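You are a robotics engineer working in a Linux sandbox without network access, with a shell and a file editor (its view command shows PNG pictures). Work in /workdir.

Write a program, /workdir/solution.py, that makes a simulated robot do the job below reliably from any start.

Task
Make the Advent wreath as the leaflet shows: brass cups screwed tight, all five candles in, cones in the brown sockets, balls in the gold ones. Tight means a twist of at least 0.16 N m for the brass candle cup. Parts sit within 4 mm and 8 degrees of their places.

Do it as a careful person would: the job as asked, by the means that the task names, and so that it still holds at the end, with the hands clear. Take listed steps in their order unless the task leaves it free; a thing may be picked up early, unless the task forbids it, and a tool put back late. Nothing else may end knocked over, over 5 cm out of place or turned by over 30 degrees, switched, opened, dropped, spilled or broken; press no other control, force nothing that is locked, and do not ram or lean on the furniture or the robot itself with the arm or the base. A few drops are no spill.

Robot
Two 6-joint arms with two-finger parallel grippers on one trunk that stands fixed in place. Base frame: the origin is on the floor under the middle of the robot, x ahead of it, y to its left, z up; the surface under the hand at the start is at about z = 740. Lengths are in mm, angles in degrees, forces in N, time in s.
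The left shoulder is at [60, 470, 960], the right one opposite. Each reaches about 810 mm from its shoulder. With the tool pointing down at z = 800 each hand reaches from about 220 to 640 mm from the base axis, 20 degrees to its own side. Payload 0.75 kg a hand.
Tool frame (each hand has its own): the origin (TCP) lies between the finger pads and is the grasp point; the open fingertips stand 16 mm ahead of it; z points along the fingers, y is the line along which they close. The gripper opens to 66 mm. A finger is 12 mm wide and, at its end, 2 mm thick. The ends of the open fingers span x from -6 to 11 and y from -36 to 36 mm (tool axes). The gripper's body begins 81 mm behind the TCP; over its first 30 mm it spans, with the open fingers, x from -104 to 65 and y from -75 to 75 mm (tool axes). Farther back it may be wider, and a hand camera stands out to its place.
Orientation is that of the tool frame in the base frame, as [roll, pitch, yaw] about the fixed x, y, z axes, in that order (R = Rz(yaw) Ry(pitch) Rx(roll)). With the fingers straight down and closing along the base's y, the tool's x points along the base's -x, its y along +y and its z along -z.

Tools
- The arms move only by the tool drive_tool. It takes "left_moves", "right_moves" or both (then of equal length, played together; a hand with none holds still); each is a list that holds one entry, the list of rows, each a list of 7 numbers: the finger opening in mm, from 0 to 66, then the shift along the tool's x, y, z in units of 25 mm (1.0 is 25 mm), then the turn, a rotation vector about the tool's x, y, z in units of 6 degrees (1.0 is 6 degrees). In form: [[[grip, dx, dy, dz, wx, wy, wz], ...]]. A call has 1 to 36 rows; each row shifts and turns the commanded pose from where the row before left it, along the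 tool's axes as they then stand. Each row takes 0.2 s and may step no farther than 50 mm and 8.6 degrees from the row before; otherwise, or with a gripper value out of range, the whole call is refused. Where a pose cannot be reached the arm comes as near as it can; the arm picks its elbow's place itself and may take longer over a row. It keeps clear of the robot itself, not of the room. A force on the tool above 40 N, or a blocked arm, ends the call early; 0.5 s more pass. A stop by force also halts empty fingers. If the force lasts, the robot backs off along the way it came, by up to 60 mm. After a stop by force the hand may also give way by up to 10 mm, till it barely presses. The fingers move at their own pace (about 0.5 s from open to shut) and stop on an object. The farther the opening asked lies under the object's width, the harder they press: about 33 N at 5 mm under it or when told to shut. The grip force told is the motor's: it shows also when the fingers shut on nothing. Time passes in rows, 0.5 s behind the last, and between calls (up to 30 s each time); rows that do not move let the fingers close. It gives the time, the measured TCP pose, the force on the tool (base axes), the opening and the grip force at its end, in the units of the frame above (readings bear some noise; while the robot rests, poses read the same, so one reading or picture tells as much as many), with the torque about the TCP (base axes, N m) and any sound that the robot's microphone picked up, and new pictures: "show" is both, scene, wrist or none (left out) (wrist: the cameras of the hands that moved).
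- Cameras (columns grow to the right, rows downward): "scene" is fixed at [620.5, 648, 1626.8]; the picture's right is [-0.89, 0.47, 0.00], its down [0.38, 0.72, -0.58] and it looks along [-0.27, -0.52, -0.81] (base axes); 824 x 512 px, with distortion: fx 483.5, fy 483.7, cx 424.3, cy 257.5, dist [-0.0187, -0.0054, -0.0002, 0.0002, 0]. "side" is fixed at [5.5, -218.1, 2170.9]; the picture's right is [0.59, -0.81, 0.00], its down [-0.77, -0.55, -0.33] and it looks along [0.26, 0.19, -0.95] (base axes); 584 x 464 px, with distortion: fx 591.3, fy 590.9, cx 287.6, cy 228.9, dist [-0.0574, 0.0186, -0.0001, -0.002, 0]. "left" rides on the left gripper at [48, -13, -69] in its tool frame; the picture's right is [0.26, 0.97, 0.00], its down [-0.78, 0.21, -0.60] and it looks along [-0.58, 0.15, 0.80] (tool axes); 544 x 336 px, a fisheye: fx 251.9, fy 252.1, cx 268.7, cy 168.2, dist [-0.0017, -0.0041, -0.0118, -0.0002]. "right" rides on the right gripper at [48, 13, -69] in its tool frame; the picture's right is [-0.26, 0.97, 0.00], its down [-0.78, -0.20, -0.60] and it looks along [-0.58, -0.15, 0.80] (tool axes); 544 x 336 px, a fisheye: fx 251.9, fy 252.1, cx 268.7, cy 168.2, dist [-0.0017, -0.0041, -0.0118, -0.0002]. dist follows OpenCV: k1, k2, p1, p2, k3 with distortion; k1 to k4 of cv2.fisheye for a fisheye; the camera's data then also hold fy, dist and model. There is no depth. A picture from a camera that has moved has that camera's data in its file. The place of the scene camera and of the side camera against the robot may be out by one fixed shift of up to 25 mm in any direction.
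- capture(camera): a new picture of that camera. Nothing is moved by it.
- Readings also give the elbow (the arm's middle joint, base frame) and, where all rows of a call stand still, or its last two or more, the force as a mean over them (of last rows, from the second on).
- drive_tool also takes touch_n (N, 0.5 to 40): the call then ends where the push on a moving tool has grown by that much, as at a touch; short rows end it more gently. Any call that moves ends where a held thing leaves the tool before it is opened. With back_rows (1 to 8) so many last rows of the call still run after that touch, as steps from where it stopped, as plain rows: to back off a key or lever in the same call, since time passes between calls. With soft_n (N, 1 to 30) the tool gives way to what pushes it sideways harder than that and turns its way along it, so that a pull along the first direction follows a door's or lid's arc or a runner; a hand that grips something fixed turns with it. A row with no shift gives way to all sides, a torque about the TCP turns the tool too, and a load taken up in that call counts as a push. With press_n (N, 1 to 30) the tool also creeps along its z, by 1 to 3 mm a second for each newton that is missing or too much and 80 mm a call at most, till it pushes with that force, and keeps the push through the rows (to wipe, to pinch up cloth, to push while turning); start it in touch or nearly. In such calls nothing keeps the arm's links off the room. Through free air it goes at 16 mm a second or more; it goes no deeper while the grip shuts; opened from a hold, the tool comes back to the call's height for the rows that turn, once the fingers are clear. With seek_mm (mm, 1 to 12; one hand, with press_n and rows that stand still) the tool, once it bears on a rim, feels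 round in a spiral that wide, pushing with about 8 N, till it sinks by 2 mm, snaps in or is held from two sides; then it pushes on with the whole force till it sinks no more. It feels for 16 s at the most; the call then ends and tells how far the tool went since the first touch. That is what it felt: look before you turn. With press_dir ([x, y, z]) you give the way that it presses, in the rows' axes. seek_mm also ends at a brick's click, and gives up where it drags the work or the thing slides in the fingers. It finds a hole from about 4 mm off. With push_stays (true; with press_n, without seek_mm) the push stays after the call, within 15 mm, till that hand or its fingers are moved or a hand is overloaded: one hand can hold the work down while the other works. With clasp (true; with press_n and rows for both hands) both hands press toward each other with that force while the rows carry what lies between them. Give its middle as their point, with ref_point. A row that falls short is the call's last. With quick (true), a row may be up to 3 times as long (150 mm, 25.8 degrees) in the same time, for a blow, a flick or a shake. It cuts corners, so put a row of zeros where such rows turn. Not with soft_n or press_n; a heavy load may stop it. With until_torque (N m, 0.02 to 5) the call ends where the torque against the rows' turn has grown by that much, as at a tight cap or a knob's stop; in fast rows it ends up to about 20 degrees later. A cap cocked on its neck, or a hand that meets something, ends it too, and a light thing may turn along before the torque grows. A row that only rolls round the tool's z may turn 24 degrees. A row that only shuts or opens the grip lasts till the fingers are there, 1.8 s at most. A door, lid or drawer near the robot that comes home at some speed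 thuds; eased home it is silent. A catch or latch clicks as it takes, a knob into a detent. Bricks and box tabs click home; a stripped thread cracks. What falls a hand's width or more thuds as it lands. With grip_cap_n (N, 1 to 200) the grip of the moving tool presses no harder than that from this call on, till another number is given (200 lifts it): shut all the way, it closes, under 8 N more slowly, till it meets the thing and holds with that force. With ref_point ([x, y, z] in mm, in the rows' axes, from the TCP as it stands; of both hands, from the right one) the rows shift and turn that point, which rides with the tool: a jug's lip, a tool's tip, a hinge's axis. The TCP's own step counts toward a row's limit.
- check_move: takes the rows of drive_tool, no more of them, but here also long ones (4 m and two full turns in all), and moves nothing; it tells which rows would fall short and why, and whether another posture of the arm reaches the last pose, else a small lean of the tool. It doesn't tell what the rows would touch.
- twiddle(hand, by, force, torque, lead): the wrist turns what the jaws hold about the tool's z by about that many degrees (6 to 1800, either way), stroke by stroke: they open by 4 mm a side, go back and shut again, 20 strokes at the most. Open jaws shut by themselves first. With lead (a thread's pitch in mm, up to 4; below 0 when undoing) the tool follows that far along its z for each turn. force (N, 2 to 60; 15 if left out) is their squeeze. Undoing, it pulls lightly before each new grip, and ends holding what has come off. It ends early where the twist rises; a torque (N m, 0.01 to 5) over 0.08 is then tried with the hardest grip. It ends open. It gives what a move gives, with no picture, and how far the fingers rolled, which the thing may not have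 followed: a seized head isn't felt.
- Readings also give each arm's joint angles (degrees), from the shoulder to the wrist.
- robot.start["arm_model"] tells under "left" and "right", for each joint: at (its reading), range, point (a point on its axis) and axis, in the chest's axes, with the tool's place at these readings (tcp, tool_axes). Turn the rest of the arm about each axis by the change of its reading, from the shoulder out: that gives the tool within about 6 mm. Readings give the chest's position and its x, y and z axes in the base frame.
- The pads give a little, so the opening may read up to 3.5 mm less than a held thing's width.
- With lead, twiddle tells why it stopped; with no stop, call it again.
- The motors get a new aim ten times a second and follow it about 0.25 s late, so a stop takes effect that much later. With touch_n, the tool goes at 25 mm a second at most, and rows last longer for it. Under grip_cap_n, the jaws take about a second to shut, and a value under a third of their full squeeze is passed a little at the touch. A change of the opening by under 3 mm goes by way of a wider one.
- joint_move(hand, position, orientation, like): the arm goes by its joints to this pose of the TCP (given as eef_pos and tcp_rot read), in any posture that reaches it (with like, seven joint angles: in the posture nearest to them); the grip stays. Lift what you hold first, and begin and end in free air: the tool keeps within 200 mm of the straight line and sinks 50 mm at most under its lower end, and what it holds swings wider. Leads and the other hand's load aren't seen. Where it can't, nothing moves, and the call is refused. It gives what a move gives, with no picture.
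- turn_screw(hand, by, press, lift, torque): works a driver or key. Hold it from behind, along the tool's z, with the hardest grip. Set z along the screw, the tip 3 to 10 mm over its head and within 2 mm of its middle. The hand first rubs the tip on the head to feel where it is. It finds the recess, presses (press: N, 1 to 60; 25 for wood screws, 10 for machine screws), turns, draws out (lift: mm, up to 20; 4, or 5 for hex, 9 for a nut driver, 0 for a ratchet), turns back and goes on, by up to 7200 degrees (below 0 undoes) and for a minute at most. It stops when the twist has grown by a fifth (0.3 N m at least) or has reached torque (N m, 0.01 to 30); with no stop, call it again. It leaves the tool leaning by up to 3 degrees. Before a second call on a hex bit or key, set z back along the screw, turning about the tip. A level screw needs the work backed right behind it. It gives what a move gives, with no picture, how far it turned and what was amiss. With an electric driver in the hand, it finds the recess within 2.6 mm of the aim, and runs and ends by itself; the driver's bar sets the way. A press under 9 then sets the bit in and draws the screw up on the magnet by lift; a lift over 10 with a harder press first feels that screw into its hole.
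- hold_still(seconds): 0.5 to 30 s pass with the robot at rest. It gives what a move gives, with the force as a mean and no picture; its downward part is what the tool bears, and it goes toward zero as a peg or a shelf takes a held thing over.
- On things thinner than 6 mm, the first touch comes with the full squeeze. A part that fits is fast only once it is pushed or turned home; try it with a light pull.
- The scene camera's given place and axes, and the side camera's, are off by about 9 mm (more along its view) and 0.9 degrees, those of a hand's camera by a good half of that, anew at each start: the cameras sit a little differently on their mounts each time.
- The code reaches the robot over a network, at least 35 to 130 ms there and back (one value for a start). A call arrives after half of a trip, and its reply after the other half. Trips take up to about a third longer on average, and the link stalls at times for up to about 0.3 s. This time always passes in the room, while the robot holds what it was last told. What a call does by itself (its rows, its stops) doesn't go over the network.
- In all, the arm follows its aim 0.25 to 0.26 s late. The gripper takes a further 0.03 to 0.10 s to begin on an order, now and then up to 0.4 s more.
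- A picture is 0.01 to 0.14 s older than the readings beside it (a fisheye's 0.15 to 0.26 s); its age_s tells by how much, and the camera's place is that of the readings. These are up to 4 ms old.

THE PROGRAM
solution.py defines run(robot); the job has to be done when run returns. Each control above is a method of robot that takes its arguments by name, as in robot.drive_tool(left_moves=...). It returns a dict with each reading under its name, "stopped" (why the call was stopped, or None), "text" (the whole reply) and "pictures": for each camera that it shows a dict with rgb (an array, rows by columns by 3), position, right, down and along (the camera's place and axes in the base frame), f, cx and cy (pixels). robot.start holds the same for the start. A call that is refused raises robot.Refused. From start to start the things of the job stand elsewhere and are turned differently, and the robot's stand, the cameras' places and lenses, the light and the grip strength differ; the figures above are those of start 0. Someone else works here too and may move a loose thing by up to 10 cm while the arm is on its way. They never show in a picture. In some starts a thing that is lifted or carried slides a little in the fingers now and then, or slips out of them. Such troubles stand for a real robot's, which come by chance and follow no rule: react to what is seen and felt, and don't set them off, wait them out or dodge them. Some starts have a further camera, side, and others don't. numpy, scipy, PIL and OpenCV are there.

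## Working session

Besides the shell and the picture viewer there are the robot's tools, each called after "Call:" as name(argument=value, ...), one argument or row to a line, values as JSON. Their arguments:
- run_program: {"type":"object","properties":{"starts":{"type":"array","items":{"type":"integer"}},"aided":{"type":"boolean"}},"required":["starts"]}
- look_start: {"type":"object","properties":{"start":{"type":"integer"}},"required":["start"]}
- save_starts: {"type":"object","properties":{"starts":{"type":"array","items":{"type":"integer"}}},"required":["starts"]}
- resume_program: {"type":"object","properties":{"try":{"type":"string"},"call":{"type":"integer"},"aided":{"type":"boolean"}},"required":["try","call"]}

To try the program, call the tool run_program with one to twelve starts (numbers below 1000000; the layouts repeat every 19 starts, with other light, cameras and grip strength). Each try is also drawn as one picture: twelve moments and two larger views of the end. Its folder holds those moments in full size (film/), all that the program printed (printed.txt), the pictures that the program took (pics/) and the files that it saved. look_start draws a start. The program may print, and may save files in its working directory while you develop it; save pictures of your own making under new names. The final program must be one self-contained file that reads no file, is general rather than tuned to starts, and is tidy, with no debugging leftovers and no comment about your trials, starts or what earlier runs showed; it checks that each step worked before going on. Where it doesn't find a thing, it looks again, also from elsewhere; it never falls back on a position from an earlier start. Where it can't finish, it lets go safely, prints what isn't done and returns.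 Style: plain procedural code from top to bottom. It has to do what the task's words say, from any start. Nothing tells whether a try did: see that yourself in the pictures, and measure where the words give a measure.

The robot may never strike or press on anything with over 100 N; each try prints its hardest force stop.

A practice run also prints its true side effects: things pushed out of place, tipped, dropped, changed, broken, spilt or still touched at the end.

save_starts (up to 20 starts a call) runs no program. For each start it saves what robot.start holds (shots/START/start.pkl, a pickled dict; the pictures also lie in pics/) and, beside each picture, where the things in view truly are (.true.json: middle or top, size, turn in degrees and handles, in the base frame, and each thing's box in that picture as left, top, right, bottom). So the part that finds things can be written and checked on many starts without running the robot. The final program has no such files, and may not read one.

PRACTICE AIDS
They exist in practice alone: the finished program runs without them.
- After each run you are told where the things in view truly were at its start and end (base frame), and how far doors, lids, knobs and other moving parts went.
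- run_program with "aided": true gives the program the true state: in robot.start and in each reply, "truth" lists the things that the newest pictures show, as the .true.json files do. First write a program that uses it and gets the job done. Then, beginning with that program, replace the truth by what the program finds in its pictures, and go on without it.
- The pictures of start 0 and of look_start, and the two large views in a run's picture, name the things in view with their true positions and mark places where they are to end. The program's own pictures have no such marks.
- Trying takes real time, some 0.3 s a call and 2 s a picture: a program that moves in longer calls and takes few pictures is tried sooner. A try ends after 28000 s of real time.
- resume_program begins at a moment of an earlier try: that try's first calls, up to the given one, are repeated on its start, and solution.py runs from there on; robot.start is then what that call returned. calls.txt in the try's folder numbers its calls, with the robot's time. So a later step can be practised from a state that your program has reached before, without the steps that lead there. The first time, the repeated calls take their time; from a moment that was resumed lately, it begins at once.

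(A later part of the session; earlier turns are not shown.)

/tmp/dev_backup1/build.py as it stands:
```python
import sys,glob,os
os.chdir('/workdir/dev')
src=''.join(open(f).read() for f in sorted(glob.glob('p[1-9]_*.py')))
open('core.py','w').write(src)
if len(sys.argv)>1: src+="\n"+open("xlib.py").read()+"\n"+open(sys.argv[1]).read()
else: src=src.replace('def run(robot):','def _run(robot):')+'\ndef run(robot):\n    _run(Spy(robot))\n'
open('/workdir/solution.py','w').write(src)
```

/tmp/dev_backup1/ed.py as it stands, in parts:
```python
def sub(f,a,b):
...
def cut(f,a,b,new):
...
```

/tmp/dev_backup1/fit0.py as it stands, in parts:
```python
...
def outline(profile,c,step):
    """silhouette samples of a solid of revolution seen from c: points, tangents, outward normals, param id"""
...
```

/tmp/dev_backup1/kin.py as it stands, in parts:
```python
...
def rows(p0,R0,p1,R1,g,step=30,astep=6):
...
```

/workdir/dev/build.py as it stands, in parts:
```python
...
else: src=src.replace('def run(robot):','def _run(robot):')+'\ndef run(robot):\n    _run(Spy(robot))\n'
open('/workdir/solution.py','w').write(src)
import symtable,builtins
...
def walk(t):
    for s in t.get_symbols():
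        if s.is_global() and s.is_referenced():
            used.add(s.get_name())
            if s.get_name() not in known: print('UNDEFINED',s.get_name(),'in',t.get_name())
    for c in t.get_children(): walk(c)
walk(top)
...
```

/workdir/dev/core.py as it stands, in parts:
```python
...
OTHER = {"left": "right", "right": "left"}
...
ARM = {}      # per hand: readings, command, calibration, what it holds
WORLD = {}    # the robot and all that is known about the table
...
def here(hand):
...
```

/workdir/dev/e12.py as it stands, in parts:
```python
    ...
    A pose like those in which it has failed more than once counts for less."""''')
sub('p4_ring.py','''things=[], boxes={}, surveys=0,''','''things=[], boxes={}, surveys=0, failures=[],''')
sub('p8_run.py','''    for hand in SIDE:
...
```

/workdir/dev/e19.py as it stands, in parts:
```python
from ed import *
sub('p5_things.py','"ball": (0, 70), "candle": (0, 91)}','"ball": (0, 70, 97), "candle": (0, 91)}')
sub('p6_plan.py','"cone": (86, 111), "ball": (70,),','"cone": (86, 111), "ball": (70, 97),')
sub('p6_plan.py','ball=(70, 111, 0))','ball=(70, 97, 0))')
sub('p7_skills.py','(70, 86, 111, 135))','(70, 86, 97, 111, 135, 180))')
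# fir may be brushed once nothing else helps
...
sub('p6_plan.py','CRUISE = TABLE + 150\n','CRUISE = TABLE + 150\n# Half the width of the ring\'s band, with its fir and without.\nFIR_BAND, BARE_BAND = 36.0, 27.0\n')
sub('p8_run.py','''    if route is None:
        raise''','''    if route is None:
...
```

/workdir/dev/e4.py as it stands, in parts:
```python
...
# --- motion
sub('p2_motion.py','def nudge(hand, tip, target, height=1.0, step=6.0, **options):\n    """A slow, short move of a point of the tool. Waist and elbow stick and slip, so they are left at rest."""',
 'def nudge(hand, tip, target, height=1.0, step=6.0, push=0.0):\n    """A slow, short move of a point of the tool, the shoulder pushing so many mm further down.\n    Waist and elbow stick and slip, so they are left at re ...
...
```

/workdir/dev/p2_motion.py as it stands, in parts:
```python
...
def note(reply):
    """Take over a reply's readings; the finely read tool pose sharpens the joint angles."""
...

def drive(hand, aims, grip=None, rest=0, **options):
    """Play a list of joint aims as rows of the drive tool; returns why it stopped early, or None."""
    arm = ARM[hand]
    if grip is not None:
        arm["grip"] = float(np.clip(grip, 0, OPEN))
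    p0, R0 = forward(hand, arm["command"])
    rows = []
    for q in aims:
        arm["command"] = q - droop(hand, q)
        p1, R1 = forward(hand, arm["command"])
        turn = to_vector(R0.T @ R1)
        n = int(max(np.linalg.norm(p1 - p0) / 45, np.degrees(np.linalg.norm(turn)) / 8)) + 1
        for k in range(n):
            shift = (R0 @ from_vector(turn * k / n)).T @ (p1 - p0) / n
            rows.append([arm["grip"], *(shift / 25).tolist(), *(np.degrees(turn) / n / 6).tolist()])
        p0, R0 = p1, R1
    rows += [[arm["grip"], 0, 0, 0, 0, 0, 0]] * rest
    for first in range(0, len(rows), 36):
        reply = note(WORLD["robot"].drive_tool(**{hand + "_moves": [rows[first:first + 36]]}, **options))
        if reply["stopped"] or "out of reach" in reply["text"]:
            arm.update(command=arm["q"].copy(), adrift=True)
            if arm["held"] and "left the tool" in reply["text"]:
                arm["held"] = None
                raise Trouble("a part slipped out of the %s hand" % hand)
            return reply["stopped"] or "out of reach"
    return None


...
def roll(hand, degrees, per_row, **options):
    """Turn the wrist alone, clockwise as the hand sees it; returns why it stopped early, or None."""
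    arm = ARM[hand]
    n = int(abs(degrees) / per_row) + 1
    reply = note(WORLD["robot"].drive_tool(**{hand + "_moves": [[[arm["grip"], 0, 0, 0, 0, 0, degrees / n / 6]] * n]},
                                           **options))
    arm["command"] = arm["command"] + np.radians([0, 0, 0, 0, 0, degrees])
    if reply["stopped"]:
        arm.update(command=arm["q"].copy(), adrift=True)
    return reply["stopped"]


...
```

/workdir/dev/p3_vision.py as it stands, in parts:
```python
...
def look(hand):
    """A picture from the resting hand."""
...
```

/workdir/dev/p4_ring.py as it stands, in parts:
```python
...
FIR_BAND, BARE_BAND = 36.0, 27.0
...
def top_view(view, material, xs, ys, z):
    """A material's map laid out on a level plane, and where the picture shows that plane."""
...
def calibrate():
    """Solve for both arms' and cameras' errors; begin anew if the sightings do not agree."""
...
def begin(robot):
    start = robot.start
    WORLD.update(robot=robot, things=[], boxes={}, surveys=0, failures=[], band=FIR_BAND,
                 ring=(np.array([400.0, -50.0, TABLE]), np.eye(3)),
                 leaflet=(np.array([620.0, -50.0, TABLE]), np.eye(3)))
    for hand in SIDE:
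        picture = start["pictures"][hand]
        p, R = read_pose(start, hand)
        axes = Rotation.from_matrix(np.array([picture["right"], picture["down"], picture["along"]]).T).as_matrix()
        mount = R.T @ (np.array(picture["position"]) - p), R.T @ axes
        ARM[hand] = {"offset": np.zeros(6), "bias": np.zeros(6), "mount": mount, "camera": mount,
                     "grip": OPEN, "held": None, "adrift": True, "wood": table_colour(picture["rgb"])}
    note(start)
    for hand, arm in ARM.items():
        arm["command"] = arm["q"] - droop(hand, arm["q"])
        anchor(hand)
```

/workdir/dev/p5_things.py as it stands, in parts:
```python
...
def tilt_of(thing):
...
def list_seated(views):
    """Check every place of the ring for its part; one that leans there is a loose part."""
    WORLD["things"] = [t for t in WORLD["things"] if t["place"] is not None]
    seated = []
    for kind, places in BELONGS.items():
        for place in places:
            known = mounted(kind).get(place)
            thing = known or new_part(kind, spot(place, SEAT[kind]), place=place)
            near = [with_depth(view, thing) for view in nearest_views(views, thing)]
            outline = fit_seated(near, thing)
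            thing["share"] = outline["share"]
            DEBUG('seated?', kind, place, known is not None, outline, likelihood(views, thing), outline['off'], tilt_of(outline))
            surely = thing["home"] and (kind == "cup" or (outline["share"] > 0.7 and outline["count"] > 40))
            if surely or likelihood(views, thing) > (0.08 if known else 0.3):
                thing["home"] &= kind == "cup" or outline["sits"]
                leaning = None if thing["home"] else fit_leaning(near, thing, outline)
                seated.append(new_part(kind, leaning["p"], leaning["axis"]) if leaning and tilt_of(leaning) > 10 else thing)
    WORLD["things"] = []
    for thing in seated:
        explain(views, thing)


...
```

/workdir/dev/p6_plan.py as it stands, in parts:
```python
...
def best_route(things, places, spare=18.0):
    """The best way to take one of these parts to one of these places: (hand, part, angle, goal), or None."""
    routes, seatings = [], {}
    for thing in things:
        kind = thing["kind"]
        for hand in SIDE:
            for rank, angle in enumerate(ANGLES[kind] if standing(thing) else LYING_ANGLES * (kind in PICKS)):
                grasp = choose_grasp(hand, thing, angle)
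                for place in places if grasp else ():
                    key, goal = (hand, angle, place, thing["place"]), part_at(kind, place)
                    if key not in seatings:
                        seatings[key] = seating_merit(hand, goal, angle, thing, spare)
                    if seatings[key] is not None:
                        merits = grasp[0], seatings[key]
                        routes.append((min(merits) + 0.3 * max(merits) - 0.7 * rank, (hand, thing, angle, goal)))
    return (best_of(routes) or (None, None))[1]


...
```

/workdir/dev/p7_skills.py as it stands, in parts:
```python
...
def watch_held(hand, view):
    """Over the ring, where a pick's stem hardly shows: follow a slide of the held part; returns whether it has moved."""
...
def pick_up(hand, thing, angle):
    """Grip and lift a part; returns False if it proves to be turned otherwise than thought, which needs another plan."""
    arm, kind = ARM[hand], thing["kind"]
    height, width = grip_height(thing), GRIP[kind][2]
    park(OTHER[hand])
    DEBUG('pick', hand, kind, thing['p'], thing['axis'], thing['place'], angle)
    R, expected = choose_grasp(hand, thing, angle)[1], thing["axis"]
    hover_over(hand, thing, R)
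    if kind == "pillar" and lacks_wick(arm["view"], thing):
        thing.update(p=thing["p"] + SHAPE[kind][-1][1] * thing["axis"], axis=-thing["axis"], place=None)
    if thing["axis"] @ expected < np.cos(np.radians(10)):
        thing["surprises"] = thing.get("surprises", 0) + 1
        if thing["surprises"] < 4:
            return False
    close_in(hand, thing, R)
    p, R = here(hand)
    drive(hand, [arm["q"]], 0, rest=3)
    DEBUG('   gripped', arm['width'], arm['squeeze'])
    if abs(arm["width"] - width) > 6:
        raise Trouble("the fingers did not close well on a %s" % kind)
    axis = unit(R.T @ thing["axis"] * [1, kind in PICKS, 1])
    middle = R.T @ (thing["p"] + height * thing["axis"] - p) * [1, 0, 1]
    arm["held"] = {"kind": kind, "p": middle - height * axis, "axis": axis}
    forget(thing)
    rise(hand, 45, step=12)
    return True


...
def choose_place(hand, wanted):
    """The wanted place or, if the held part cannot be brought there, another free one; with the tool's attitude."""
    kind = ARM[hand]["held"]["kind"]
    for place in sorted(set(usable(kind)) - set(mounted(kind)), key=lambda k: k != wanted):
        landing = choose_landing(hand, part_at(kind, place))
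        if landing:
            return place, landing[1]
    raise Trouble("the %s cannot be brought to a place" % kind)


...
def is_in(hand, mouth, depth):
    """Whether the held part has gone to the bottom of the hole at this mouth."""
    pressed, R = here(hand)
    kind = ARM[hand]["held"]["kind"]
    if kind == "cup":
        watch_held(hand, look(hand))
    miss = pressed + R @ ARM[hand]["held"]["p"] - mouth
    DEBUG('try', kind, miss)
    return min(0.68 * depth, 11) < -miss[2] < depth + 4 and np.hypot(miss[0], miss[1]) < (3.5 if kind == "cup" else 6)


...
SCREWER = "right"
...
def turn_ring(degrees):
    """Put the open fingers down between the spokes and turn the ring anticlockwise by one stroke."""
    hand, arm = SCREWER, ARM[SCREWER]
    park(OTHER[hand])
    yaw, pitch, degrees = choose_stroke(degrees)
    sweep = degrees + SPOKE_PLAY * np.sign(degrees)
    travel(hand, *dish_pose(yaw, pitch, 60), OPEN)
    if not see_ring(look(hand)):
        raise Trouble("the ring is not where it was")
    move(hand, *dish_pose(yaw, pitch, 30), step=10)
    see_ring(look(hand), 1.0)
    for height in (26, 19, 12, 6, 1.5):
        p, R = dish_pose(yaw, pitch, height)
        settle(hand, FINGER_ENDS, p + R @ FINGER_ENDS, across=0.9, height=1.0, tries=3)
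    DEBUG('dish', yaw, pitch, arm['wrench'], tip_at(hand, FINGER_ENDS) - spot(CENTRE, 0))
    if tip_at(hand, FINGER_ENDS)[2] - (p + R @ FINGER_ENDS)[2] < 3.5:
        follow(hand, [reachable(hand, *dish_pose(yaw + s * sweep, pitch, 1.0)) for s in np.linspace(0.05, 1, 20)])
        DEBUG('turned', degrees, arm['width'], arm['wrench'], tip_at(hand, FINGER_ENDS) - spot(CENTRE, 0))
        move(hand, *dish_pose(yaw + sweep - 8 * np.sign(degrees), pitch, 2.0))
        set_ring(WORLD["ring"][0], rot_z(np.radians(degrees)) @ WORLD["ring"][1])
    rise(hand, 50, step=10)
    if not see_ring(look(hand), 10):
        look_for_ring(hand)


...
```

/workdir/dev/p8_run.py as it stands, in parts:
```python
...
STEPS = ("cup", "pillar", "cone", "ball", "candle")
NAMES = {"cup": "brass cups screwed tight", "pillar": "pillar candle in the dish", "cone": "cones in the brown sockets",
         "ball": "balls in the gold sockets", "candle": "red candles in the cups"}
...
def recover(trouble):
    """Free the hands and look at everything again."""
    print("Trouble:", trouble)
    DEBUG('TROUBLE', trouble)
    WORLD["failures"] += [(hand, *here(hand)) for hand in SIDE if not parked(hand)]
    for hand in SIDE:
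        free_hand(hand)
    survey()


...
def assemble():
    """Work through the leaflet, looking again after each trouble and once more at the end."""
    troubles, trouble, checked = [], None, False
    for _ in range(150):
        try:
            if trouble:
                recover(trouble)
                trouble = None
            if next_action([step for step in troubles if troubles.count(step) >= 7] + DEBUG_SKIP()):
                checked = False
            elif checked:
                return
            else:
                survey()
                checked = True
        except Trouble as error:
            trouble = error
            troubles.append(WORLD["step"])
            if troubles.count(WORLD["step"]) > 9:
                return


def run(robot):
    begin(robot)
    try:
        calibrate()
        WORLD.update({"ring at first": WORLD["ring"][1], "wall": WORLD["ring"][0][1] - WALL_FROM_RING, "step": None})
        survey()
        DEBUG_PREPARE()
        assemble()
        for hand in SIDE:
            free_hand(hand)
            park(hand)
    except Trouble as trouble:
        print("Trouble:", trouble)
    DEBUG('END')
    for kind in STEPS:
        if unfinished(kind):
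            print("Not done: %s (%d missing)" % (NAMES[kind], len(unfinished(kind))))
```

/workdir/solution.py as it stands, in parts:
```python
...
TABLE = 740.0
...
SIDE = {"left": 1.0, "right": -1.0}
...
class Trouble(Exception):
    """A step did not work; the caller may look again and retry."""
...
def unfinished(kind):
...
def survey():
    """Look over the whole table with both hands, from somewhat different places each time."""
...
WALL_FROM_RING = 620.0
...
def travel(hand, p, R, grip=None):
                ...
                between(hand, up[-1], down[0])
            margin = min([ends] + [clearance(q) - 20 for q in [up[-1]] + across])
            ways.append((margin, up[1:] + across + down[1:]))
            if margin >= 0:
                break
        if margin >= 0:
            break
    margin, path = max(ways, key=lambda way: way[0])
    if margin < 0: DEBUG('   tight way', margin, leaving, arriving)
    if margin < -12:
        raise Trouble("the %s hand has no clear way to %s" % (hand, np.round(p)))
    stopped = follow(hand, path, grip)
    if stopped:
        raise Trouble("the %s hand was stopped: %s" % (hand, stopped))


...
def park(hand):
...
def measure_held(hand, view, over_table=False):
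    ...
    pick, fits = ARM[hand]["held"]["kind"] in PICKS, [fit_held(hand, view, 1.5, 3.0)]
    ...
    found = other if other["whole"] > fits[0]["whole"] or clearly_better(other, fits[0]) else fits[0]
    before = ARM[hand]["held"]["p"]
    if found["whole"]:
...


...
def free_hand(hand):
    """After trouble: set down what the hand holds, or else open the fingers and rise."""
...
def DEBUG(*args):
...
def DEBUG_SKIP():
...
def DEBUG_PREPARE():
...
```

```bash
cd /workdir/dev && python3 - <<'E'
from ed import *
f='p7_skills.py'
sub(f,'''arm["held"] = {"kind": kind, "p": middle - height * axis, "axis": axis}''','''arm["held"] = {"kind": kind, "p": middle - height * axis, "axis": axis, "angle": angle}''')
sub(f,'''        if landing:
            return place, landing[1]
''','''        if landing:
            return place, landing[1]
        WORLD["fell short"].append((hand, ARM[hand]["held"]["angle"], place))
''')
sub(f,'''    pressed, R = here(hand)
    kind = ARM[hand]["held"]["kind"]
    if kind == "cup":
        watch_held(hand, look(hand))
    miss = pressed + R @ ARM[hand]["held"]["p"] - mouth
''','''    held, pressed = ARM[hand]["held"], here(hand)
    kind = held["kind"]
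    if kind == "cup":
        watch_held(hand, look(hand))
    miss = min((p + R @ held["p"] - mouth for p, R in (pressed, here(hand))), key=lambda miss: miss[2])
''')
f='p6_plan.py'
sub(f,'''                        routes.append((min(merits) + 0.3 * max(merits) - 0.7 * rank, (hand, thing, angle, goal)))
''','''                        drawback = 0.7 * rank + 4 * WORLD["fell short"].count((hand, angle, place))
                        routes.append((min(merits) + 0.3 * max(merits) - drawback, (hand, thing, angle, goal)))
''')
f='p4_ring.py'
sub(f,'''    WORLD.update(robot=robot, things=[], boxes={}, surveys=0, failures=[], band=FIR_BAND,
''','''    WORLD.update({"fell short": [], "leaned": []}, robot=robot, things=[], boxes={}, surveys=0, failures=[], band=FIR_BAND,
''')
f='p5_things.py'
sub(f,'''                thing["home"] &= kind == "cup" or outline["sits"]
''','''                thing["home"] &= kind == "cup" or outline["sits"]
                if kind == "candle" and tilt_of(outline) > 2.8 and WORLD["leaned"].count(place) < 2:
                    WORLD["leaned"].append(place)
                    thing["home"] = False
''')
sub(f,'''"""Check every place of the ring for its part; one that leans there is a loose part."""''','''"""Check every place of the ring for its part. One that has tipped there is a loose part,
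    and a candle that leans in its cup is to be set in anew."""''')
E
python3 build.py; cat p3_vision.py | sed -n 1,229p; sed -n 1,182p p4_ring.py
```

```text
unused ['SOUNDS', '_time', 'slices']

# ---------------------------------------------------------------- pictures

# Corners of one finger: tool x, distance outward from its pad, tool z.
FINGER = np.array([(9, 0, 17.5), (-0.5, 0, 17), (9, 2, 17), (-0.5, 2, 17), (-15, 0, -45), (22, 0, -45),
                   (20, 16, -28), (-12, 16, -28), (22, 40, -45), (-20, 40, -45), (-22, 0, -80), (25, 0, -80),
                   (25, 42, -80), (-22, 42, -80)], float)


def project(view, points):
    """Fisheye pixel positions of points in the base frame."""
    Q = (np.asarray(points, float) - view["c"]) @ view["R"]
    r = np.hypot(Q[..., 0], Q[..., 1]) + 1e-9
    angle = np.arctan2(r, Q[..., 2])
    a2, d = np.minimum(angle, 1.35) ** 2, view["dist"]
    s = angle * (1 + a2 * (d[0] + a2 * (d[1] + a2 * (d[2] + a2 * d[3])))) / r
    return np.stack([view["cx"] + view["f"] * Q[..., 0] * s, view["cy"] + view["fy"] * Q[..., 1] * s], -1)


def sample(image, uv, border=cv2.BORDER_CONSTANT):
    uv = np.asarray(uv, np.float32)
    return cv2.remap(image, uv[..., 0], uv[..., 1], cv2.INTER_LINEAR, borderMode=border)


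def ramp(x, low, high):
    return np.clip((x - low) / (high - low), 0, 1)


def table_colour(rgb):
    """The wood's colour in this camera, as a reference for white balance and brightness."""
    x = rgb[::3, ::3].reshape(-1, 3).astype(float) + 1
    warm, yellow = np.log(x[:, 0] / x[:, 1]), np.log(x[:, 1] / x[:, 2])
    wood = (x[:, 1] > 60) & (warm > -0.03) & (warm < 0.4) & (yellow > 0.13) & (yellow < 0.6)
    return np.median(x[wood], 0) if wood.sum() > 100 else np.array([170.0, 148.0, 115.0])


def colour_maps(rgb, wood):
    """How much each pixel looks like each material, from 0 to 1."""
    x = cv2.GaussianBlur(rgb.astype(np.float32), (0, 0), 0.7) / np.float32(wood) + 0.05
    warm, yellow, light = np.log(x[..., 0] / x[..., 1]), np.log(x[..., 1] / x[..., 2]), x.mean(2)
    gold = ramp(yellow, 0.1, 0.45) * ramp(warm, -0.2, -0.05) * ramp(warm, 0.7, 0.45)
    green = ramp(warm, -0.12, -0.3)
    return {"gold": gold,
            "shiny": np.maximum(gold, ramp(light, 0.5, 0.9) * ramp(warm, -0.3, -0.15)),
            "brown": ramp(warm, -0.12, 0.18),
            "green": green * ramp(light, 0.9, 0.6),
            "stem": np.maximum(ramp(light, 0.5, 0.25) * ramp(warm, 0.0, -0.12), green),
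            "cone": ramp(warm - 0.3 * (light - 0.35), 0.03, 0.14) * ramp(yellow, 0.55, 0.35) * ramp(warm, 0.7, 0.5),
            "red": ramp(warm, 0.45, 0.8),
            "rose": ramp(warm - 0.6 * yellow, 0.04, 0.22),
            "timber": ramp(warm, 0.06, 0.13) * ramp(warm, 0.6, 0.45) * ramp(yellow, 0.45, 0.3) * ramp(light, 0.45, 0.6),
            "wax": ramp(warm + yellow, 0.08, -0.2) * ramp(light, 0.3, 0.5) * ramp(warm, -0.3, -0.2),
            "card": ramp(yellow, -0.05, -0.13) * ramp(light, 0.35, 0.55)}


def paint(view, mask, points, value, grow=0):
    """Fill the picture of the convex hull of these points."""
    pairs = points[:, None] + (points[None] - points[:, None]) * np.linspace(0, 0.5, 5)[:, None, None, None]
    uv = project(view, pairs.reshape(-1, 3) if len(points) < 20 else points)
    hull = cv2.convexHull(np.clip(uv, -2000, 2000).round().astype(np.int32))
    cv2.fillConvexPoly(mask, hull, float(value))
    if grow:
        cv2.polylines(mask, [hull], True, float(value), 2 * grow)


def place_camera(view):
    """Set the camera's true pose, and what the fingers hide, from the arm's calibration."""
    arm = ARM[view["hand"]]
    view["tool"] = p, R = forward(view["hand"], view["q"] + arm["offset"])
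    view["c"], view["R"] = p + R @ arm["camera"][0], R @ arm["camera"][1]
    rows, columns = view["image"].shape[:2]
    free = np.zeros((rows, columns), np.uint8)
    cv2.circle(free, (columns // 2, rows // 2), columns // 2 - 12, 1, -1)
    free[:3] = free[-3:] = 0
    for side in (1, -1):
        corners = FINGER * [1, side, 1] + [0, side * view["width"] / 2, 0]
        for part in (corners[:8], corners[4:]):
            paint(view, free, p + part @ R.T, 0, grow=2)
    view["free"] = free
    return view


def make_view(hand, picture, q, width):
    view = {key: picture[key] for key in ("f", "fy", "cx", "cy", "dist")}
    view.update(hand=hand, q=q.copy(), width=width, image=picture["rgb"].astype(np.float32),
                maps=colour_maps(picture["rgb"], ARM[hand]["wood"]))
    return place_camera(view)


def look(hand):
    """A picture from the resting hand."""
    arm = ARM[hand]
    drive(hand, [arm["q"]], rest=1)
    picture = WORLD["robot"].capture(camera=hand)["pictures"][hand]
    arm["view"] = make_view(hand, picture, arm["q"], arm["width"])
    return arm["view"]


# ---------------------------------------------------------------- outline fitting

def radial(a):
    return np.stack([np.cos(a), np.sin(a), 0 * a], -1)


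def oriented(points, tangents, normals, eye):
    """For edge points, the outward directions square to both the edge and the line of sight."""
    outward = unit(np.cross(points - eye, tangents))
    return points, outward * np.sign((outward * normals).sum(1))[:, None]


def silhouette(profile, eye, step):
    """Outline of a body of revolution; its profile lists (radius, height) from the bottom up."""
    profile = np.array(profile, float)
    away, toward = np.hypot(eye[0], eye[1]) + 1e-6, np.arctan2(eye[1], eye[0])
    d = np.diff(profile, axis=0)
    length = np.hypot(d[:, 0], d[:, 1])
    out, up = d[:, 1] / length, -d[:, 0] / length
    points, tangents, normals = [], [], []
    for i in range(len(d)):
        if abs(out[i]) > 1e-6:
            n = max(1, round(length[i] / step))
            r, z = (profile[i] + np.outer((np.arange(n) + 0.5) / n, d[i])).T
            cosine = (r - up[i] / out[i] * (eye[2] - z)) / away
            seen = np.abs(cosine) < 1
            for side in (1, -1):
                e = radial(toward + side * np.arccos(cosine[seen]))
                points.append(e * r[seen, None] + np.outer(z[seen], UP))
                tangents.append(e * d[i, 0] + d[i, 1] * UP)
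                normals.append(e * out[i] + up[i] * UP)
        if i and d[i - 1, 0] * d[i, 1] > d[i - 1, 1] * d[i, 0]:
            r, z = profile[i]
            n = max(8, int(2 * np.pi * r / step))
            a = (np.arange(n) + 0.5) * 2 * np.pi / n
            facing = [out[k] * (away * np.cos(a) - r) + up[k] * (eye[2] - z) for k in (i - 1, i)]
            e = radial(a[facing[0] * facing[1] < 0] + toward)
            points.append(e * r + z * UP)
            tangents.append(np.cross(UP, e))
            normals.append(e * (out[i] + out[i - 1]) + (up[i] + up[i - 1]) * UP)
    P, M = oriented(np.concatenate(points), np.concatenate(tangents), np.concatenate(normals), eye)
    outer = ~pierces(profile, eye, P + 0.3 * M)
    return P[outer], M[outer]


def pierces(profile, eye, points):
    """Whether the sight lines through these points meet the body of revolution."""
    profile = np.array(profile, float)
    slices = np.concatenate([profile[:-1] + np.diff(profile, axis=0) * s for s in (0, 0.25, 0.5, 0.75)])
    ray = points - eye
    reach = (slices[:, 1] - eye[2]) / np.where(np.abs(ray[:, 2:]) < 1e-6, 1e-6, ray[:, 2:])
    return ((np.hypot(eye[0] + reach * ray[:, :1], eye[1] + reach * ray[:, 1:2]) < slices[:, 0]) & (reach > 0)).any(1)


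def circle(radius, z, eye, step):
    n = max(8, int(2 * np.pi * radius / step))
    e = radial(np.arange(n) * 2 * np.pi / n)
    return oriented(e * radius + z * UP, np.cross(UP, e), e, eye)


def tube(radius, bottom, top):
    return [(0, bottom), (radius, bottom), (radius, top), (0, top)]


def find_edges(view, material, uv, normal, span):
    """Along each normal: where the material ends (pixels from uv), and how clearly; "any" takes any contrast."""
    t = np.arange(-span - 3, span + 3.01, 0.5)
    grid = uv[:, None] + normal[:, None] * t[:, None]
    colour = sample(view["image"], grid, cv2.BORDER_REPLICATE)
    values = np.log(colour + 12) if material == "any" else \
        sample(view["maps"][material], grid, cv2.BORDER_REPLICATE)[..., None]
    total = np.pad(np.cumsum(values, 1), ((0, 0), (1, 0), (0, 0)))
    i = np.arange(6, len(t) - 6)
    drop = (total[:, i] - total[:, i - 5] - total[:, i + 6] + total[:, i + 1]) / 5
    drop = np.linalg.norm(drop, axis=2) / (np.linalg.norm(drop, axis=2) + 0.15) if material == "any" else drop[..., 0]
    rows = np.arange(len(uv))
    best = np.argmax(drop * (1 - 0.3 * (t[i] / span) ** 2), 1)
    window = colour[rows[:, None], best[:, None] + np.arange(13)]
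    contrast = window[:, -3:].mean(1) - window[:, :3].mean(1)
    slope = np.maximum(0, (np.diff(window, axis=1) * contrast[:, None]).sum(2)) ** 2 + 1e-6
    return t[best + 6] + (slope * (np.arange(12) - 5.5) / 2).sum(1) / slope.sum(1), drop[rows, best]


def match_edges(view, edges, p, R, span):
    """Per visible edge point: its miss in pixels, its weight and the miss's rate with the pose."""
    parts = [e for e in edges((view["c"] - p) @ R) if len(e[0])]
    P = p + np.concatenate([e[0] for e in parts]) @ R.T
    M = np.concatenate([e[1] for e in parts]) @ R.T
    material = np.concatenate([[e[2]] * len(e[0]) for e in parts])
    label = np.concatenate([[e[3]] * len(e[0]) for e in parts])
    uv = project(view, P)
    seen = sample(view["free"], uv[None])[0] > 0
    if view["c"][0] < PLATFORM_EDGE:
        x, _, z = view["c"]
        seen &= (P[:, 0] - x) * (z - PLATFORM_TOP) > (z - P[:, 2]) * (PLATFORM_EDGE - x)
    if "depth" in view:
        seen &= sample(view["depth"], uv[None].round())[0] > np.linalg.norm(P - view["c"], axis=1)
    P, M, material, label, uv = P[seen], M[seen], material[seen], label[seen], uv[seen]
    along = unit(project(view, P + 0.1 * unit(np.cross(M, P - view["c"]))) - uv)
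    rate = (project(view, P + 0.1 * M) - uv) / 0.1
    rate -= along * (rate * along).sum(1)[:, None]
    miss, clear = np.zeros(len(P)), np.zeros(len(P))
    for name in set(material):
        m = material == name
        miss[m], clear[m] = find_edges(view, name, uv[m], unit(rate[m]), span)
    J = np.hstack([M, np.cross(P - p, M)]) * np.linalg.norm(rate, axis=1)[:, None]
    return miss, ramp(clear, 0.15, 0.45), J, label, uv


def doubt(place, turn):
    """Information matrix of a pose known to so many mm and degrees, per axis."""
    return np.diag(1 / np.r_[np.ones(3) * place, np.radians(np.ones(3) * turn)] ** 2)


def fit(views, edges, p, R, prior, spans=(10, 6, 4, 3), slack=1.0, centre=None):
    """Move a body until its edges lie on those in the pictures; slack is the model's roughness in pixels."""
    p0, R0 = (p, R) if centre is None else centre
    for span in spans:
        miss, weight, J, label, uv = [np.concatenate(x) for x in zip(*[match_edges(v, edges, p, R, span) for v in views])]
        x, x0 = np.zeros(6), np.r_[p - p0, to_vector(R @ R0.T)]
        for k in range(5):
            scale = max(0.6 * slack, span / (2 + k))
            w = weight / (1 + ((miss - J @ x) / scale) ** 2) ** 2 / scale ** 2 / 4
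            information = J.T @ (J * w[:, None])
            x = np.linalg.solve(information + prior, J.T @ (w * miss) - prior @ x0)
        p, R = p + x[:3], from_vector(x[3:]) @ R
    good = (np.abs(miss - J @ x) < 1.3 * slack) & (weight > 0.3)
    return {"p": p, "R": R, "good": good, "count": int(good.sum()), "share": good.sum() / (len(good) + 1),
            "label": label, "uv": uv, "information": information,
            "spread": np.sqrt(np.diag(np.linalg.inv(information + prior)))}


# ---------------------------------------------------------------- the ring

# Twelve places round the ring, 30 degrees apart: brown socket, gold socket, stud, and so on.
RING_RADIUS, SOCKET_TOP, WASHER_TOP = 122.0, 38.0, 21.5
PLACES = RING_RADIUS * radial(np.radians(30.0 * np.arange(12) - 15))
CENTRE = 12
# Half the width of the ring's band, with its fir and without.
FIR_BAND, BARE_BAND = 36.0, 27.0
SOCKET, DISH = tube(7.4, 19.7, SOCKET_TOP), tube(30.8, 7.4, 22.4)


def spot(place, height):
    """The point at this height above the table over a place of the ring."""
    p, R = WORLD["ring"]
    return np.r_[p[:2], TABLE + height] + (0 if place == CENTRE else R @ PLACES[place])


def mounted(kind):
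    """The parts of this kind on the ring, by place."""
    return {t["place"]: t for t in WORLD["things"] if t["kind"] == kind and t["place"] is not None}


def set_ring(p, R):
    """Take a new pose of the ring; what is on it goes along."""
    WORLD["ring"] = np.r_[p[:2], TABLE], level(R)
    for thing in WORLD["things"]:
        if thing["place"] is not None:
            thing["p"] = spot(thing["place"], SEAT[thing["kind"]])


def ring_edges(eye):
    """The edges of the ring and its cups, in its frame (origin on the table)."""
    cups, edges = mounted("cup"), []
    for k, place in enumerate(PLACES):
        local = eye - place
        step = np.linalg.norm(local - 30 * UP) / 84
        if k % 3 < 2:
            P, M = silhouette(SOCKET, local, step)
            edges.append((P + place, M, "shiny" if k % 3 else "brown", k))
        elif k in cups:
            P, M = silhouette(SHAPE["cup"], local - SEAT["cup"] * UP, 1.4 * step)
            edges.append((P + place + SEAT["cup"] * UP, M, "gold", k))
        else:
            P, M = circle(11.0, WASHER_TOP, local, step)
            edges.append((P + place, M, "shiny", k))
    step = np.linalg.norm(eye) / 50
    edges.append((*silhouette(DISH, eye, step), "gold", CENTRE))
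    for k in range(4):
        along, across = rot_z(k * np.pi / 2).T[:2]
        for out in (across, -across):
            top = eye @ out < 11.8
            P = np.outer(np.arange(38, 76, step), along) + 11.8 * out + 6.9 * top * UP
            P, M = oriented(P, along, out + (UP if top else -UP), eye)
            keep = ~pierces(DISH, eye, P)
            edges.append((P[keep], M[keep], "green", CENTRE + 1))
    return edges


def top_view(view, material, xs, ys, z):
    """A material's map laid out on a level plane, and where the picture shows that plane."""
    X, Y = np.meshgrid(xs, ys, indexing="ij")
    uv = project(view, np.stack([X, Y, np.full_like(X, z)], -1))
    seen = sample(view["free"], uv).astype(np.float32)
    return sample(view["maps"][material], uv) * seen, seen


def search_ring(view):
    """Find the ring anywhere on the table in one picture from above; None if it is not there."""
    xs, ys = np.arange(100.0, 750, 3), np.arange(-450.0, 400, 3)
    green, seen = top_view(view, "green", xs, ys, TABLE + 20)
    r = np.hypot(*np.meshgrid(np.arange(-60, 61) * 3.0, np.arange(-60, 61) * 3.0))
    band, beside = (r > 95) & (r < 150), ((r > 40) & (r < 80)) | ((r > 165) & (r < 180))
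    score = cv2.filter2D(green, -1, np.float32(band / band.sum() - beside / beside.sum()), borderType=cv2.BORDER_CONSTANT)
    i, j = np.unravel_index(np.argmax(score), score.shape)
    if score[i, j] < 0.15:
        return None
    maps = [cv2.GaussianBlur(top_view(view, m, xs, ys, TABLE + z)[0], (0, 0), 1.5)
            for m, z in (("brown", 32), ("gold", 30), ("gold", 22))]
    maps[0] = maps[0] - 2 * maps[1]
    guesses = []
    for yaw in to_vector(WORLD["ring"][1])[2] + np.radians(np.arange(-45, 45, 2.5)):
        spots = PLACES @ rot_z(yaw).T / 3
        di, dj = np.meshgrid(np.arange(-6, 7), np.arange(-6, 7), indexing="ij")
        total = sum(sample(maps[k % 3], np.stack([j + dj + s[1], i + di + s[0]], -1)) for k, s in enumerate(spots))
        n = np.argmax(total)
        guesses.append((total.flat[n], yaw, xs[i] + 3 * di.flat[n], ys[j] + 3 * dj.flat[n]))
    fits = [fit([view], ring_edges, np.array([x, y, TABLE]), rot_z(yaw), doubt(12, 3), (8, 6, 4, 3, 3))
            for _, yaw, x, y in sorted(guesses, reverse=True)[:3]]
    best = max(fits, key=lambda f: f["count"])
    return best if best["share"] > 0.5 and best["count"] > 60 else None


def level(R):
    """The turn about the vertical that is nearest to these axes."""
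    return rot_z(np.arctan2(R[1, 0] - R[0, 1], R[0, 0] + R[1, 1]))


def solve_calibration():
    """Both arms' joint offsets and camera mounts, and the ring's pose, that explain all sightings of the ring."""
    ring_p, ring_R = WORLD["ring"]
    per_arm = np.r_[np.radians([2.0, 0.7, 0.7, 2.5, 2.5, 3.0]), [5.0] * 3, np.radians([0.6] * 3)]
    expected = np.r_[per_arm, per_arm, 50, 50, 0.2]

    def unpack(y):
        x = y * expected
        arms = {hand: (e[:6], ARM[hand]["mount"][0] + e[6:9], from_vector(e[9:]) @ ARM[hand]["mount"][1])
                for hand, e in zip(SIDE, (x[:12], x[12:24]))}
        return arms, (np.array([ring_p[0] + x[24], ring_p[1] + x[25], TABLE]), rot_z(x[26]) @ ring_R)

    def misfit(y):
        arms, (p1, R1) = unpack(y)
        errors = [y]
        for hand, q, seen_p, seen_R, weight in WORLD["sightings"]:
            offset, camera_p, camera_R = arms[hand]
            p, R = forward(hand, q + offset)
            c, C = p + R @ camera_p, R @ camera_R
            turn = C @ seen_R @ R1.T
            errors.append(weight @ np.r_[c + C @ seen_p - p1, (turn - turn.T)[[2, 0, 1], [1, 2, 0]] / 2])
        return np.concatenate(errors)

    solved = least_squares(misfit, np.r_[WORLD["calibration"], 0, 0, 0], loss="soft_l1", f_scale=2.5, max_nfev=12).x
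    WORLD["calibration"], WORLD["misfit"] = solved[:24], np.sqrt(np.mean(misfit(solved) ** 2))
    arms, WORLD["ring"] = unpack(solved)
    for hand, arm in ARM.items():
        arm["offset"], arm["camera"] = arms[hand][0], arms[hand][1:]
        arm["p"], arm["R"] = forward(hand, arm["q"] + arm["offset"])


def sighting(view, found):
    """The ring's pose in the camera's frame, with a weight that allows for the arm's play."""
    lever = np.eye(6)
    lever[:3, 3:] = np.cross(np.eye(3), found["p"] - view["c"]).T
    covariance = np.linalg.inv(found["information"] + doubt(50, 20)) + lever @ np.linalg.inv(doubt(0.4, 0.12)) @ lever.T
    weight = np.linalg.cholesky(np.linalg.inv(covariance)).T
    return view["hand"], view["q"], (found["p"] - view["c"]) @ view["R"], view["R"].T @ found["R"], weight


def add_sighting(view, first):
    """Find the ring in a picture and improve the calibration with it."""
    found = None if first else fit([view], ring_edges, *WORLD["ring"], doubt(12, 3), (12, 8, 5, 3, 3))
    if found is None or found["share"] < 0.6:
        found = search_ring(view)
    if found is None:
        return False
    if not WORLD["sightings"]:
        set_ring(found["p"], found["R"])
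    WORLD["sightings"].append(sighting(view, found))
    solve_calibration()
    hand = view["hand"]; DEBUG(hand, 'cal', view, found, np.degrees(ARM[hand]['offset']), ARM[hand]['camera'][0], WORLD['ring'][0], WORLD['misfit'])
    return True


def sight_ring(hand):
    """Look at the ring from several postures; returns how often it was seen."""
    seen = 0
    # distance short of the ring's centre, height above the table, turn from the arm's bearing, pitch
    for back, height, turn, pitch in ((120, 230, 0, -8), (110, 190, 0, 0), (80, 170, -65, 0), (90, 145, -30, 20),
                                      (110, 140, 0, 35), (90, 145, 30, 20), (80, 170, 65, 0), (110, 140, 0, 0),
                                      (170, 250, -45 * SIDE[OTHER[hand]], -10)):
        centre = WORLD["ring"][0]
        yaw = bearing(hand, centre)
        R = pointing(yaw + turn, pitch)
        p = centre - back * radial(np.radians(yaw)) + height * UP
        while joints_for(hand, p + 15 * radial(np.radians(yaw)), R) is None and np.linalg.norm(p - centre) < 400:
            p = p - 10 * radial(np.radians(yaw))
        swing(hand, p, R)
        seen += add_sighting(look(hand), first=seen == 0)
    swing(hand, *parking(hand))
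    return seen


def calibrate():
    """Solve for both arms' and cameras' errors; begin anew if the sightings do not agree."""
    swing("left", *parking("left"))
    for _ in range(3):
        WORLD.update(sightings=[], calibration=np.zeros(24))
        if min(sight_ring("right"), sight_ring("left")) >= 5 and WORLD["misfit"] < 3:
            return
    raise Trouble("the ring was not seen well enough")
```

```bash
cd /workdir/dev && python3 - <<'E'
from ed import *
f='p8_run.py'
s=open(f).read()
i=s.index('def run(robot):')
s=s[:i]+'''def withdraw(hand):
    """Leave the hand empty and clear of the work."""
    for _ in range(3):
        try:
            free_hand(hand)
            return park(hand)
        except Trouble as trouble:
            print("Trouble:", trouble)


def run(robot):
    begin(robot)
    try:
        calibrate()
        WORLD.update({"ring at first": WORLD["ring"][1], "wall": WORLD["ring"][0][1] - WALL_FROM_RING})
        survey()
        DEBUG_PREPARE()
        assemble()
    except Trouble as trouble:
        print("Trouble:", trouble)
    for hand in SIDE:
        withdraw(hand)
    DEBUG('END')
    for kind in STEPS:
        if unfinished(kind):
            print("Not done: %s (%d missing)" % (NAMES[kind], len(unfinished(kind))))
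'''
open(f,'w').write(s)
f='p4_ring.py'
cut(f,'    WORLD.update({"fell short"','    for hand in SIDE:\n        picture','''    ring_at, leaflet_at = np.array([[400.0, -50.0, TABLE], [620.0, -50.0, TABLE]])    # mere seeds for the searches
    WORLD.update({"robot": robot, "things": [], "boxes": {}, "band": FIR_BAND, "wall": -np.inf,
                  "ring": (ring_at, np.eye(3)), "leaflet": (leaflet_at, np.eye(3)),
                  "step": None, "surveys": 0, "failures": [], "fell short": [], "leaned": []})
''')
f='p2_motion.py'
sub(f,'''def drive(hand, aims, grip=None, rest=0, **options):''','''def play(hand, rows, options):
    try:
        return note(WORLD["robot"].drive_tool(**{hand + "_moves": [rows]}, **options))
    except WORLD["robot"].Refused as refusal:
        ARM[hand].update(command=ARM[hand]["q"].copy(), adrift=True)
        raise Trouble("a move was refused: %s" % refusal)


def drive(hand, aims, grip=None, rest=0, **options):''')
sub(f,'''        reply = note(WORLD["robot"].drive_tool(**{hand + "_moves": [rows[first:first + 36]]}, **options))
''','''        reply = play(hand, rows[first:first + 36], options)
''')
sub(f,'''    reply = note(WORLD["robot"].drive_tool(**{hand + "_moves": [[[arm["grip"], 0, 0, 0, 0, 0, degrees / n / 6]] * n]},
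                                           **options))
''','''    reply = play(hand, [[arm["grip"], 0, 0, 0, 0, 0, degrees / n / 6]] * n, options)
''')
E
grep -n -A14 'def begin' p4_ring.py; cat ed.py
cat > final.py <<'E'
import glob,re,os,subprocess,ast
os.chdir('/workdir/dev')
src=''.join(open(f).read() for f in sorted(glob.glob('p[1-8]_*.py')))
out=[]
for l in src.split('\n'):
    s=l.strip()
    if s.startswith('DEBUG') or '; DEBUG(' in s or ': DEBUG(' in s or s=='before = ARM[hand]["held"]["p"]': continue
    out.append(l.replace(' + DEBUG_SKIP()',''))
src='\n'.join(out)
src=re.sub(r'\n{4,}','\n\n\n',src).rstrip()+'\n'
assert 'DEBUG' not in src and 'TRUTH' not in src
ast.parse(src)
open('/workdir/solution.py','w').write(src)
open('/workdir/dev/solution_final.py','w').write(src)
# unused locals / undefined names
import symtable,builtins
top=symtable.symtable(src,'solution.py','exec'); known={s.get_name() for s in top.get_symbols() if s.is_assigned() or s.is_imported() or s.is_namespace()}|set(dir(builtins))
tree=ast.parse(src); loads={n.id for n in ast.walk(tree) if isinstance(n,ast.Name) and isinstance(n.ctx,ast.Load)}
def walk(t):
    for s in t.get_symbols():
        if s.is_global() and s.is_referenced() and s.get_name() not in known: print('UNDEFINED',s.get_name(),t.get_name())
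    for c in t.get_children(): walk(c)
walk(top)
print('unused globals',[n for n in known-set(dir(builtins))-loads if n!='run'])
for fn in tree.body:
    if isinstance(fn,ast.FunctionDef):
        st={n.id for n in ast.walk(fn) if isinstance(n,ast.Name) and isinstance(n.ctx,ast.Store)}|{a.arg for a in fn.args.args}
        ld={n.id for n in ast.walk(fn) if isinstance(n,ast.Name) and isinstance(n.ctx,ast.Load)}
        if st-ld-{'_'}: print('unused in',fn.name,st-ld-{'_'})
print(len(src.split('\n')),'lines; longest',max(map(len,src.split('\n'))))
E
python3 final.py
```

```text
183:def begin(robot):
184-    start = robot.start
185-    ring_at, leaflet_at = np.array([[400.0, -50.0, TABLE], [620.0, -50.0, TABLE]])    # mere seeds for the searches
186-    WORLD.update({"robot": robot, "things": [], "boxes": {}, "band": FIR_BAND, "wall": -np.inf,
187-                  "ring": (ring_at, np.eye(3)), "leaflet": (leaflet_at, np.eye(3)),
188-                  "step": None, "surveys": 0, "failures": [], "fell short": [], "leaned": []})
189-    for hand in SIDE:
190-        picture = start["pictures"][hand]
191-        p, R = read_pose(start, hand)
192-        axes = Rotation.from_matrix(np.array([picture["right"], picture["down"], picture["along"]]).T).as_matrix()
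193-        mount = R.T @ (np.array(picture["position"]) - p), R.T @ axes
194-        ARM[hand] = {"offset": np.zeros(6), "bias": np.zeros(6), "mount": mount, "camera": mount,
195-                     "grip": OPEN, "held": None, "adrift": True, "wood": table_colour(picture["rgb"])}
196-    note(start)
197-    for hand, arm in ARM.items():
def sub(f,a,b):
    s=open(f).read(); assert s.count(a)==1,(f,a,s.count(a)); open(f,'w').write(s.replace(a,b))
def cut(f,a,b,new):
    s=open(f).read(); i=s.index(a); j=s.index(b,i+1) if b else len(s); open(f,'w').write(s[:i]+new+s[j:])
unused globals []
unused in search_ring {'seen'}
unused in turn_ring {'arm'}
2120 lines; longest 127
```

```bash
cd /workdir/dev && python3 - <<'E'
from ed import *
sub('p4_ring.py','''    green, seen = top_view(view, "green", xs, ys, TABLE + 20)''','''    green = top_view(view, "green", xs, ys, TABLE + 20)[0]''')
sub('p4_ring.py','''    # mere seeds for the searches''','''    # where to look first''')
f='p7_skills.py'
sub(f,'''    hand, arm = SCREWER, ARM[SCREWER]
    park(OTHER[hand])
    yaw, pitch''','''    hand = SCREWER
    park(OTHER[hand])
    yaw, pitch''')
sub(f,"DEBUG('dish', yaw, pitch, arm['wrench']","DEBUG('dish', yaw, pitch, ARM[hand]['wrench']")
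sub(f,"DEBUG('turned', degrees, arm['width'], arm['wrench']","DEBUG('turned', degrees, ARM[hand]['width'], ARM[hand]['wrench']")
E
python3 final.py; echo '{}' > steps.txt; echo '{}' > spoil.txt; python3 build.py; cat p9_debug.py | sed -n 1,62p
```

```text
unused globals []
2120 lines; longest 127
unused ['_time', 'slices', 'SOUNDS']

# ---------------------------------------------------------------- debugging (not in the final program)
import pickle as _pickle, os as _os, time as _time
np.set_printoptions(suppress=True, linewidth=220, precision=2)
_N = [0]
_LOG = [None]
def DEBUG(*args):
    import copy
    if _LOG[0] is None: _LOG[0] = open('debug.txt', 'a', buffering=1)
    out = []; view = None; fits = []
    for a in args:
        if isinstance(a, dict) and 'image' in a: view = a
        elif isinstance(a, dict) and 'good' in a:
            fits.append(a); out.append('[n%d s%.2f p%s sp%s]' % (a['count'], a['share'], a['p'].round(1), a['spread'][:3].round(1)))
        elif isinstance(a, (float, np.floating)): out.append('%.2f' % a)
        else: out.append(str(a))
    tag = ''
    if view is not None:
        if 'id' not in view:
            _N[0] += 1; view['id'] = _N[0]
        _os.makedirs('dbg', exist_ok=True)
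        keep = {k: v for k, v in view.items() if k not in ('maps', 'free', 'depth', 'image')}
        keep['png'] = cv2.imencode('.png', view['image'].astype(np.uint8))[1]
        keep['fits'] = view['fits'] = view.get('fits', []) + [{k: f[k] for k in ('uv', 'good', 'p', 'R')} for f in fits]
        keep['ARM'] = copy.deepcopy({h: {k: v for k, v in a.items() if k != 'view'} for h, a in ARM.items()}); keep['WORLD'] = copy.deepcopy({k: v for k, v in WORLD.items() if k != 'robot'})
        keep['text'] = ' '.join(out)[:60]
        _pickle.dump(keep, open('dbg/%03d.pkl' % view['id'], 'wb')); tag = '#%d' % view['id']
    rb = WORLD.get('robot')
    _LOG[0].write('c%d t%.0f %s %s\n' % (getattr(rb, 'n', 0), getattr(rb, 't', 0), tag, ' '.join(out)))

class Spy:
    def __init__(self, robot):
        self.robot = robot; self.start = robot.start; self.Refused = robot.Refused; self.n = 0; self.t = 0; self.truth = robot.start.get('truth')
        self.f = open('replies.txt', 'a', buffering=1); self.raw = open('raw.pkl', 'ab')
        self.no = int(_os.getcwd().split('start')[-1]); self.rng = np.random.default_rng(self.no)
        try: self.drops = list(eval(open('/workdir/dev/drops.txt').read()).get(self.no, ()))
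        except Exception: self.drops = []
    def inject(self, fn, k):
        hand = 'left' if 'left_moves' in k else 'right'; rows = k[hand + '_moves'][0]; held = ARM[hand]['held']
        if not (held and held['kind'] in self.drops and len(rows) > 5 and rows[0][0] == 0 and len(k) == 1 and max(abs(r[1]) + abs(r[2]) for r in rows) > 0.5 and self.rng.random() < 0.6): return None
        self.drops.remove(held['kind']); n = int(self.rng.integers(0, len(rows) - 1))
        fn(**{hand + '_moves': [rows[:n] + [[66] + r[1:] for r in rows[n:n + 2]] + [[66, 0, 0, 0, 0, 0, 0]] * 2]})
        r = dict(fn(**{hand + '_moves': [[[0, 0, 0, 0, 0, 0, 0]]]})); r['stopped'] = 'the held thing left the tool'; r['text'] += ' left the tool'
        DEBUG('INJECTED', held['kind'], r[hand + '_eef_pos'])
        return r
    def __getattr__(self, name):
        fn = getattr(self.robot, name)
        def call(**k):
            r = self.inject(fn, k) if name == 'drive_tool' else None
            r = r or fn(**k); self.n += 1; self.t = r.get('t', self.t); self.last = r
            if r.get('truth'): self.truth = r['truth']
            if name != 'capture':
                _pickle.dump((self.n, name, k, {a: b for a, b in r.items() if a not in ('pictures', 'truth')}, {h: ARM[h].get('command') for h in ARM}), self.raw); self.raw.flush()
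            hand = k.get('hand') or ('left' if 'left_moves' in k else 'right')
            extra = [l for l in r['text'].split('\n') if not l.startswith(('t:', 'left_', 'right_', 'chest', 'taken')) and 'joints allow' not in l]
            if name != 'capture':
                self.f.write('c%d t%.1f %s %s %s pos%s F%s T%s g%s/%s %s %s\n' % (self.n, self.t, name, hand, {a: (len(b[0]) if a.endswith('moves') else b) for a, b in k.items() if a != 'hand'},
                    r.get(hand + '_eef_pos'), r.get(hand + '_ft_force'), r.get(hand + '_wrist_torque'), r.get(hand + '_grip_width'), r.get(hand + '_gripper_force'), r.get('stopped') or '', extra or ''))
            return r
        return call

def SOUNDS():
```

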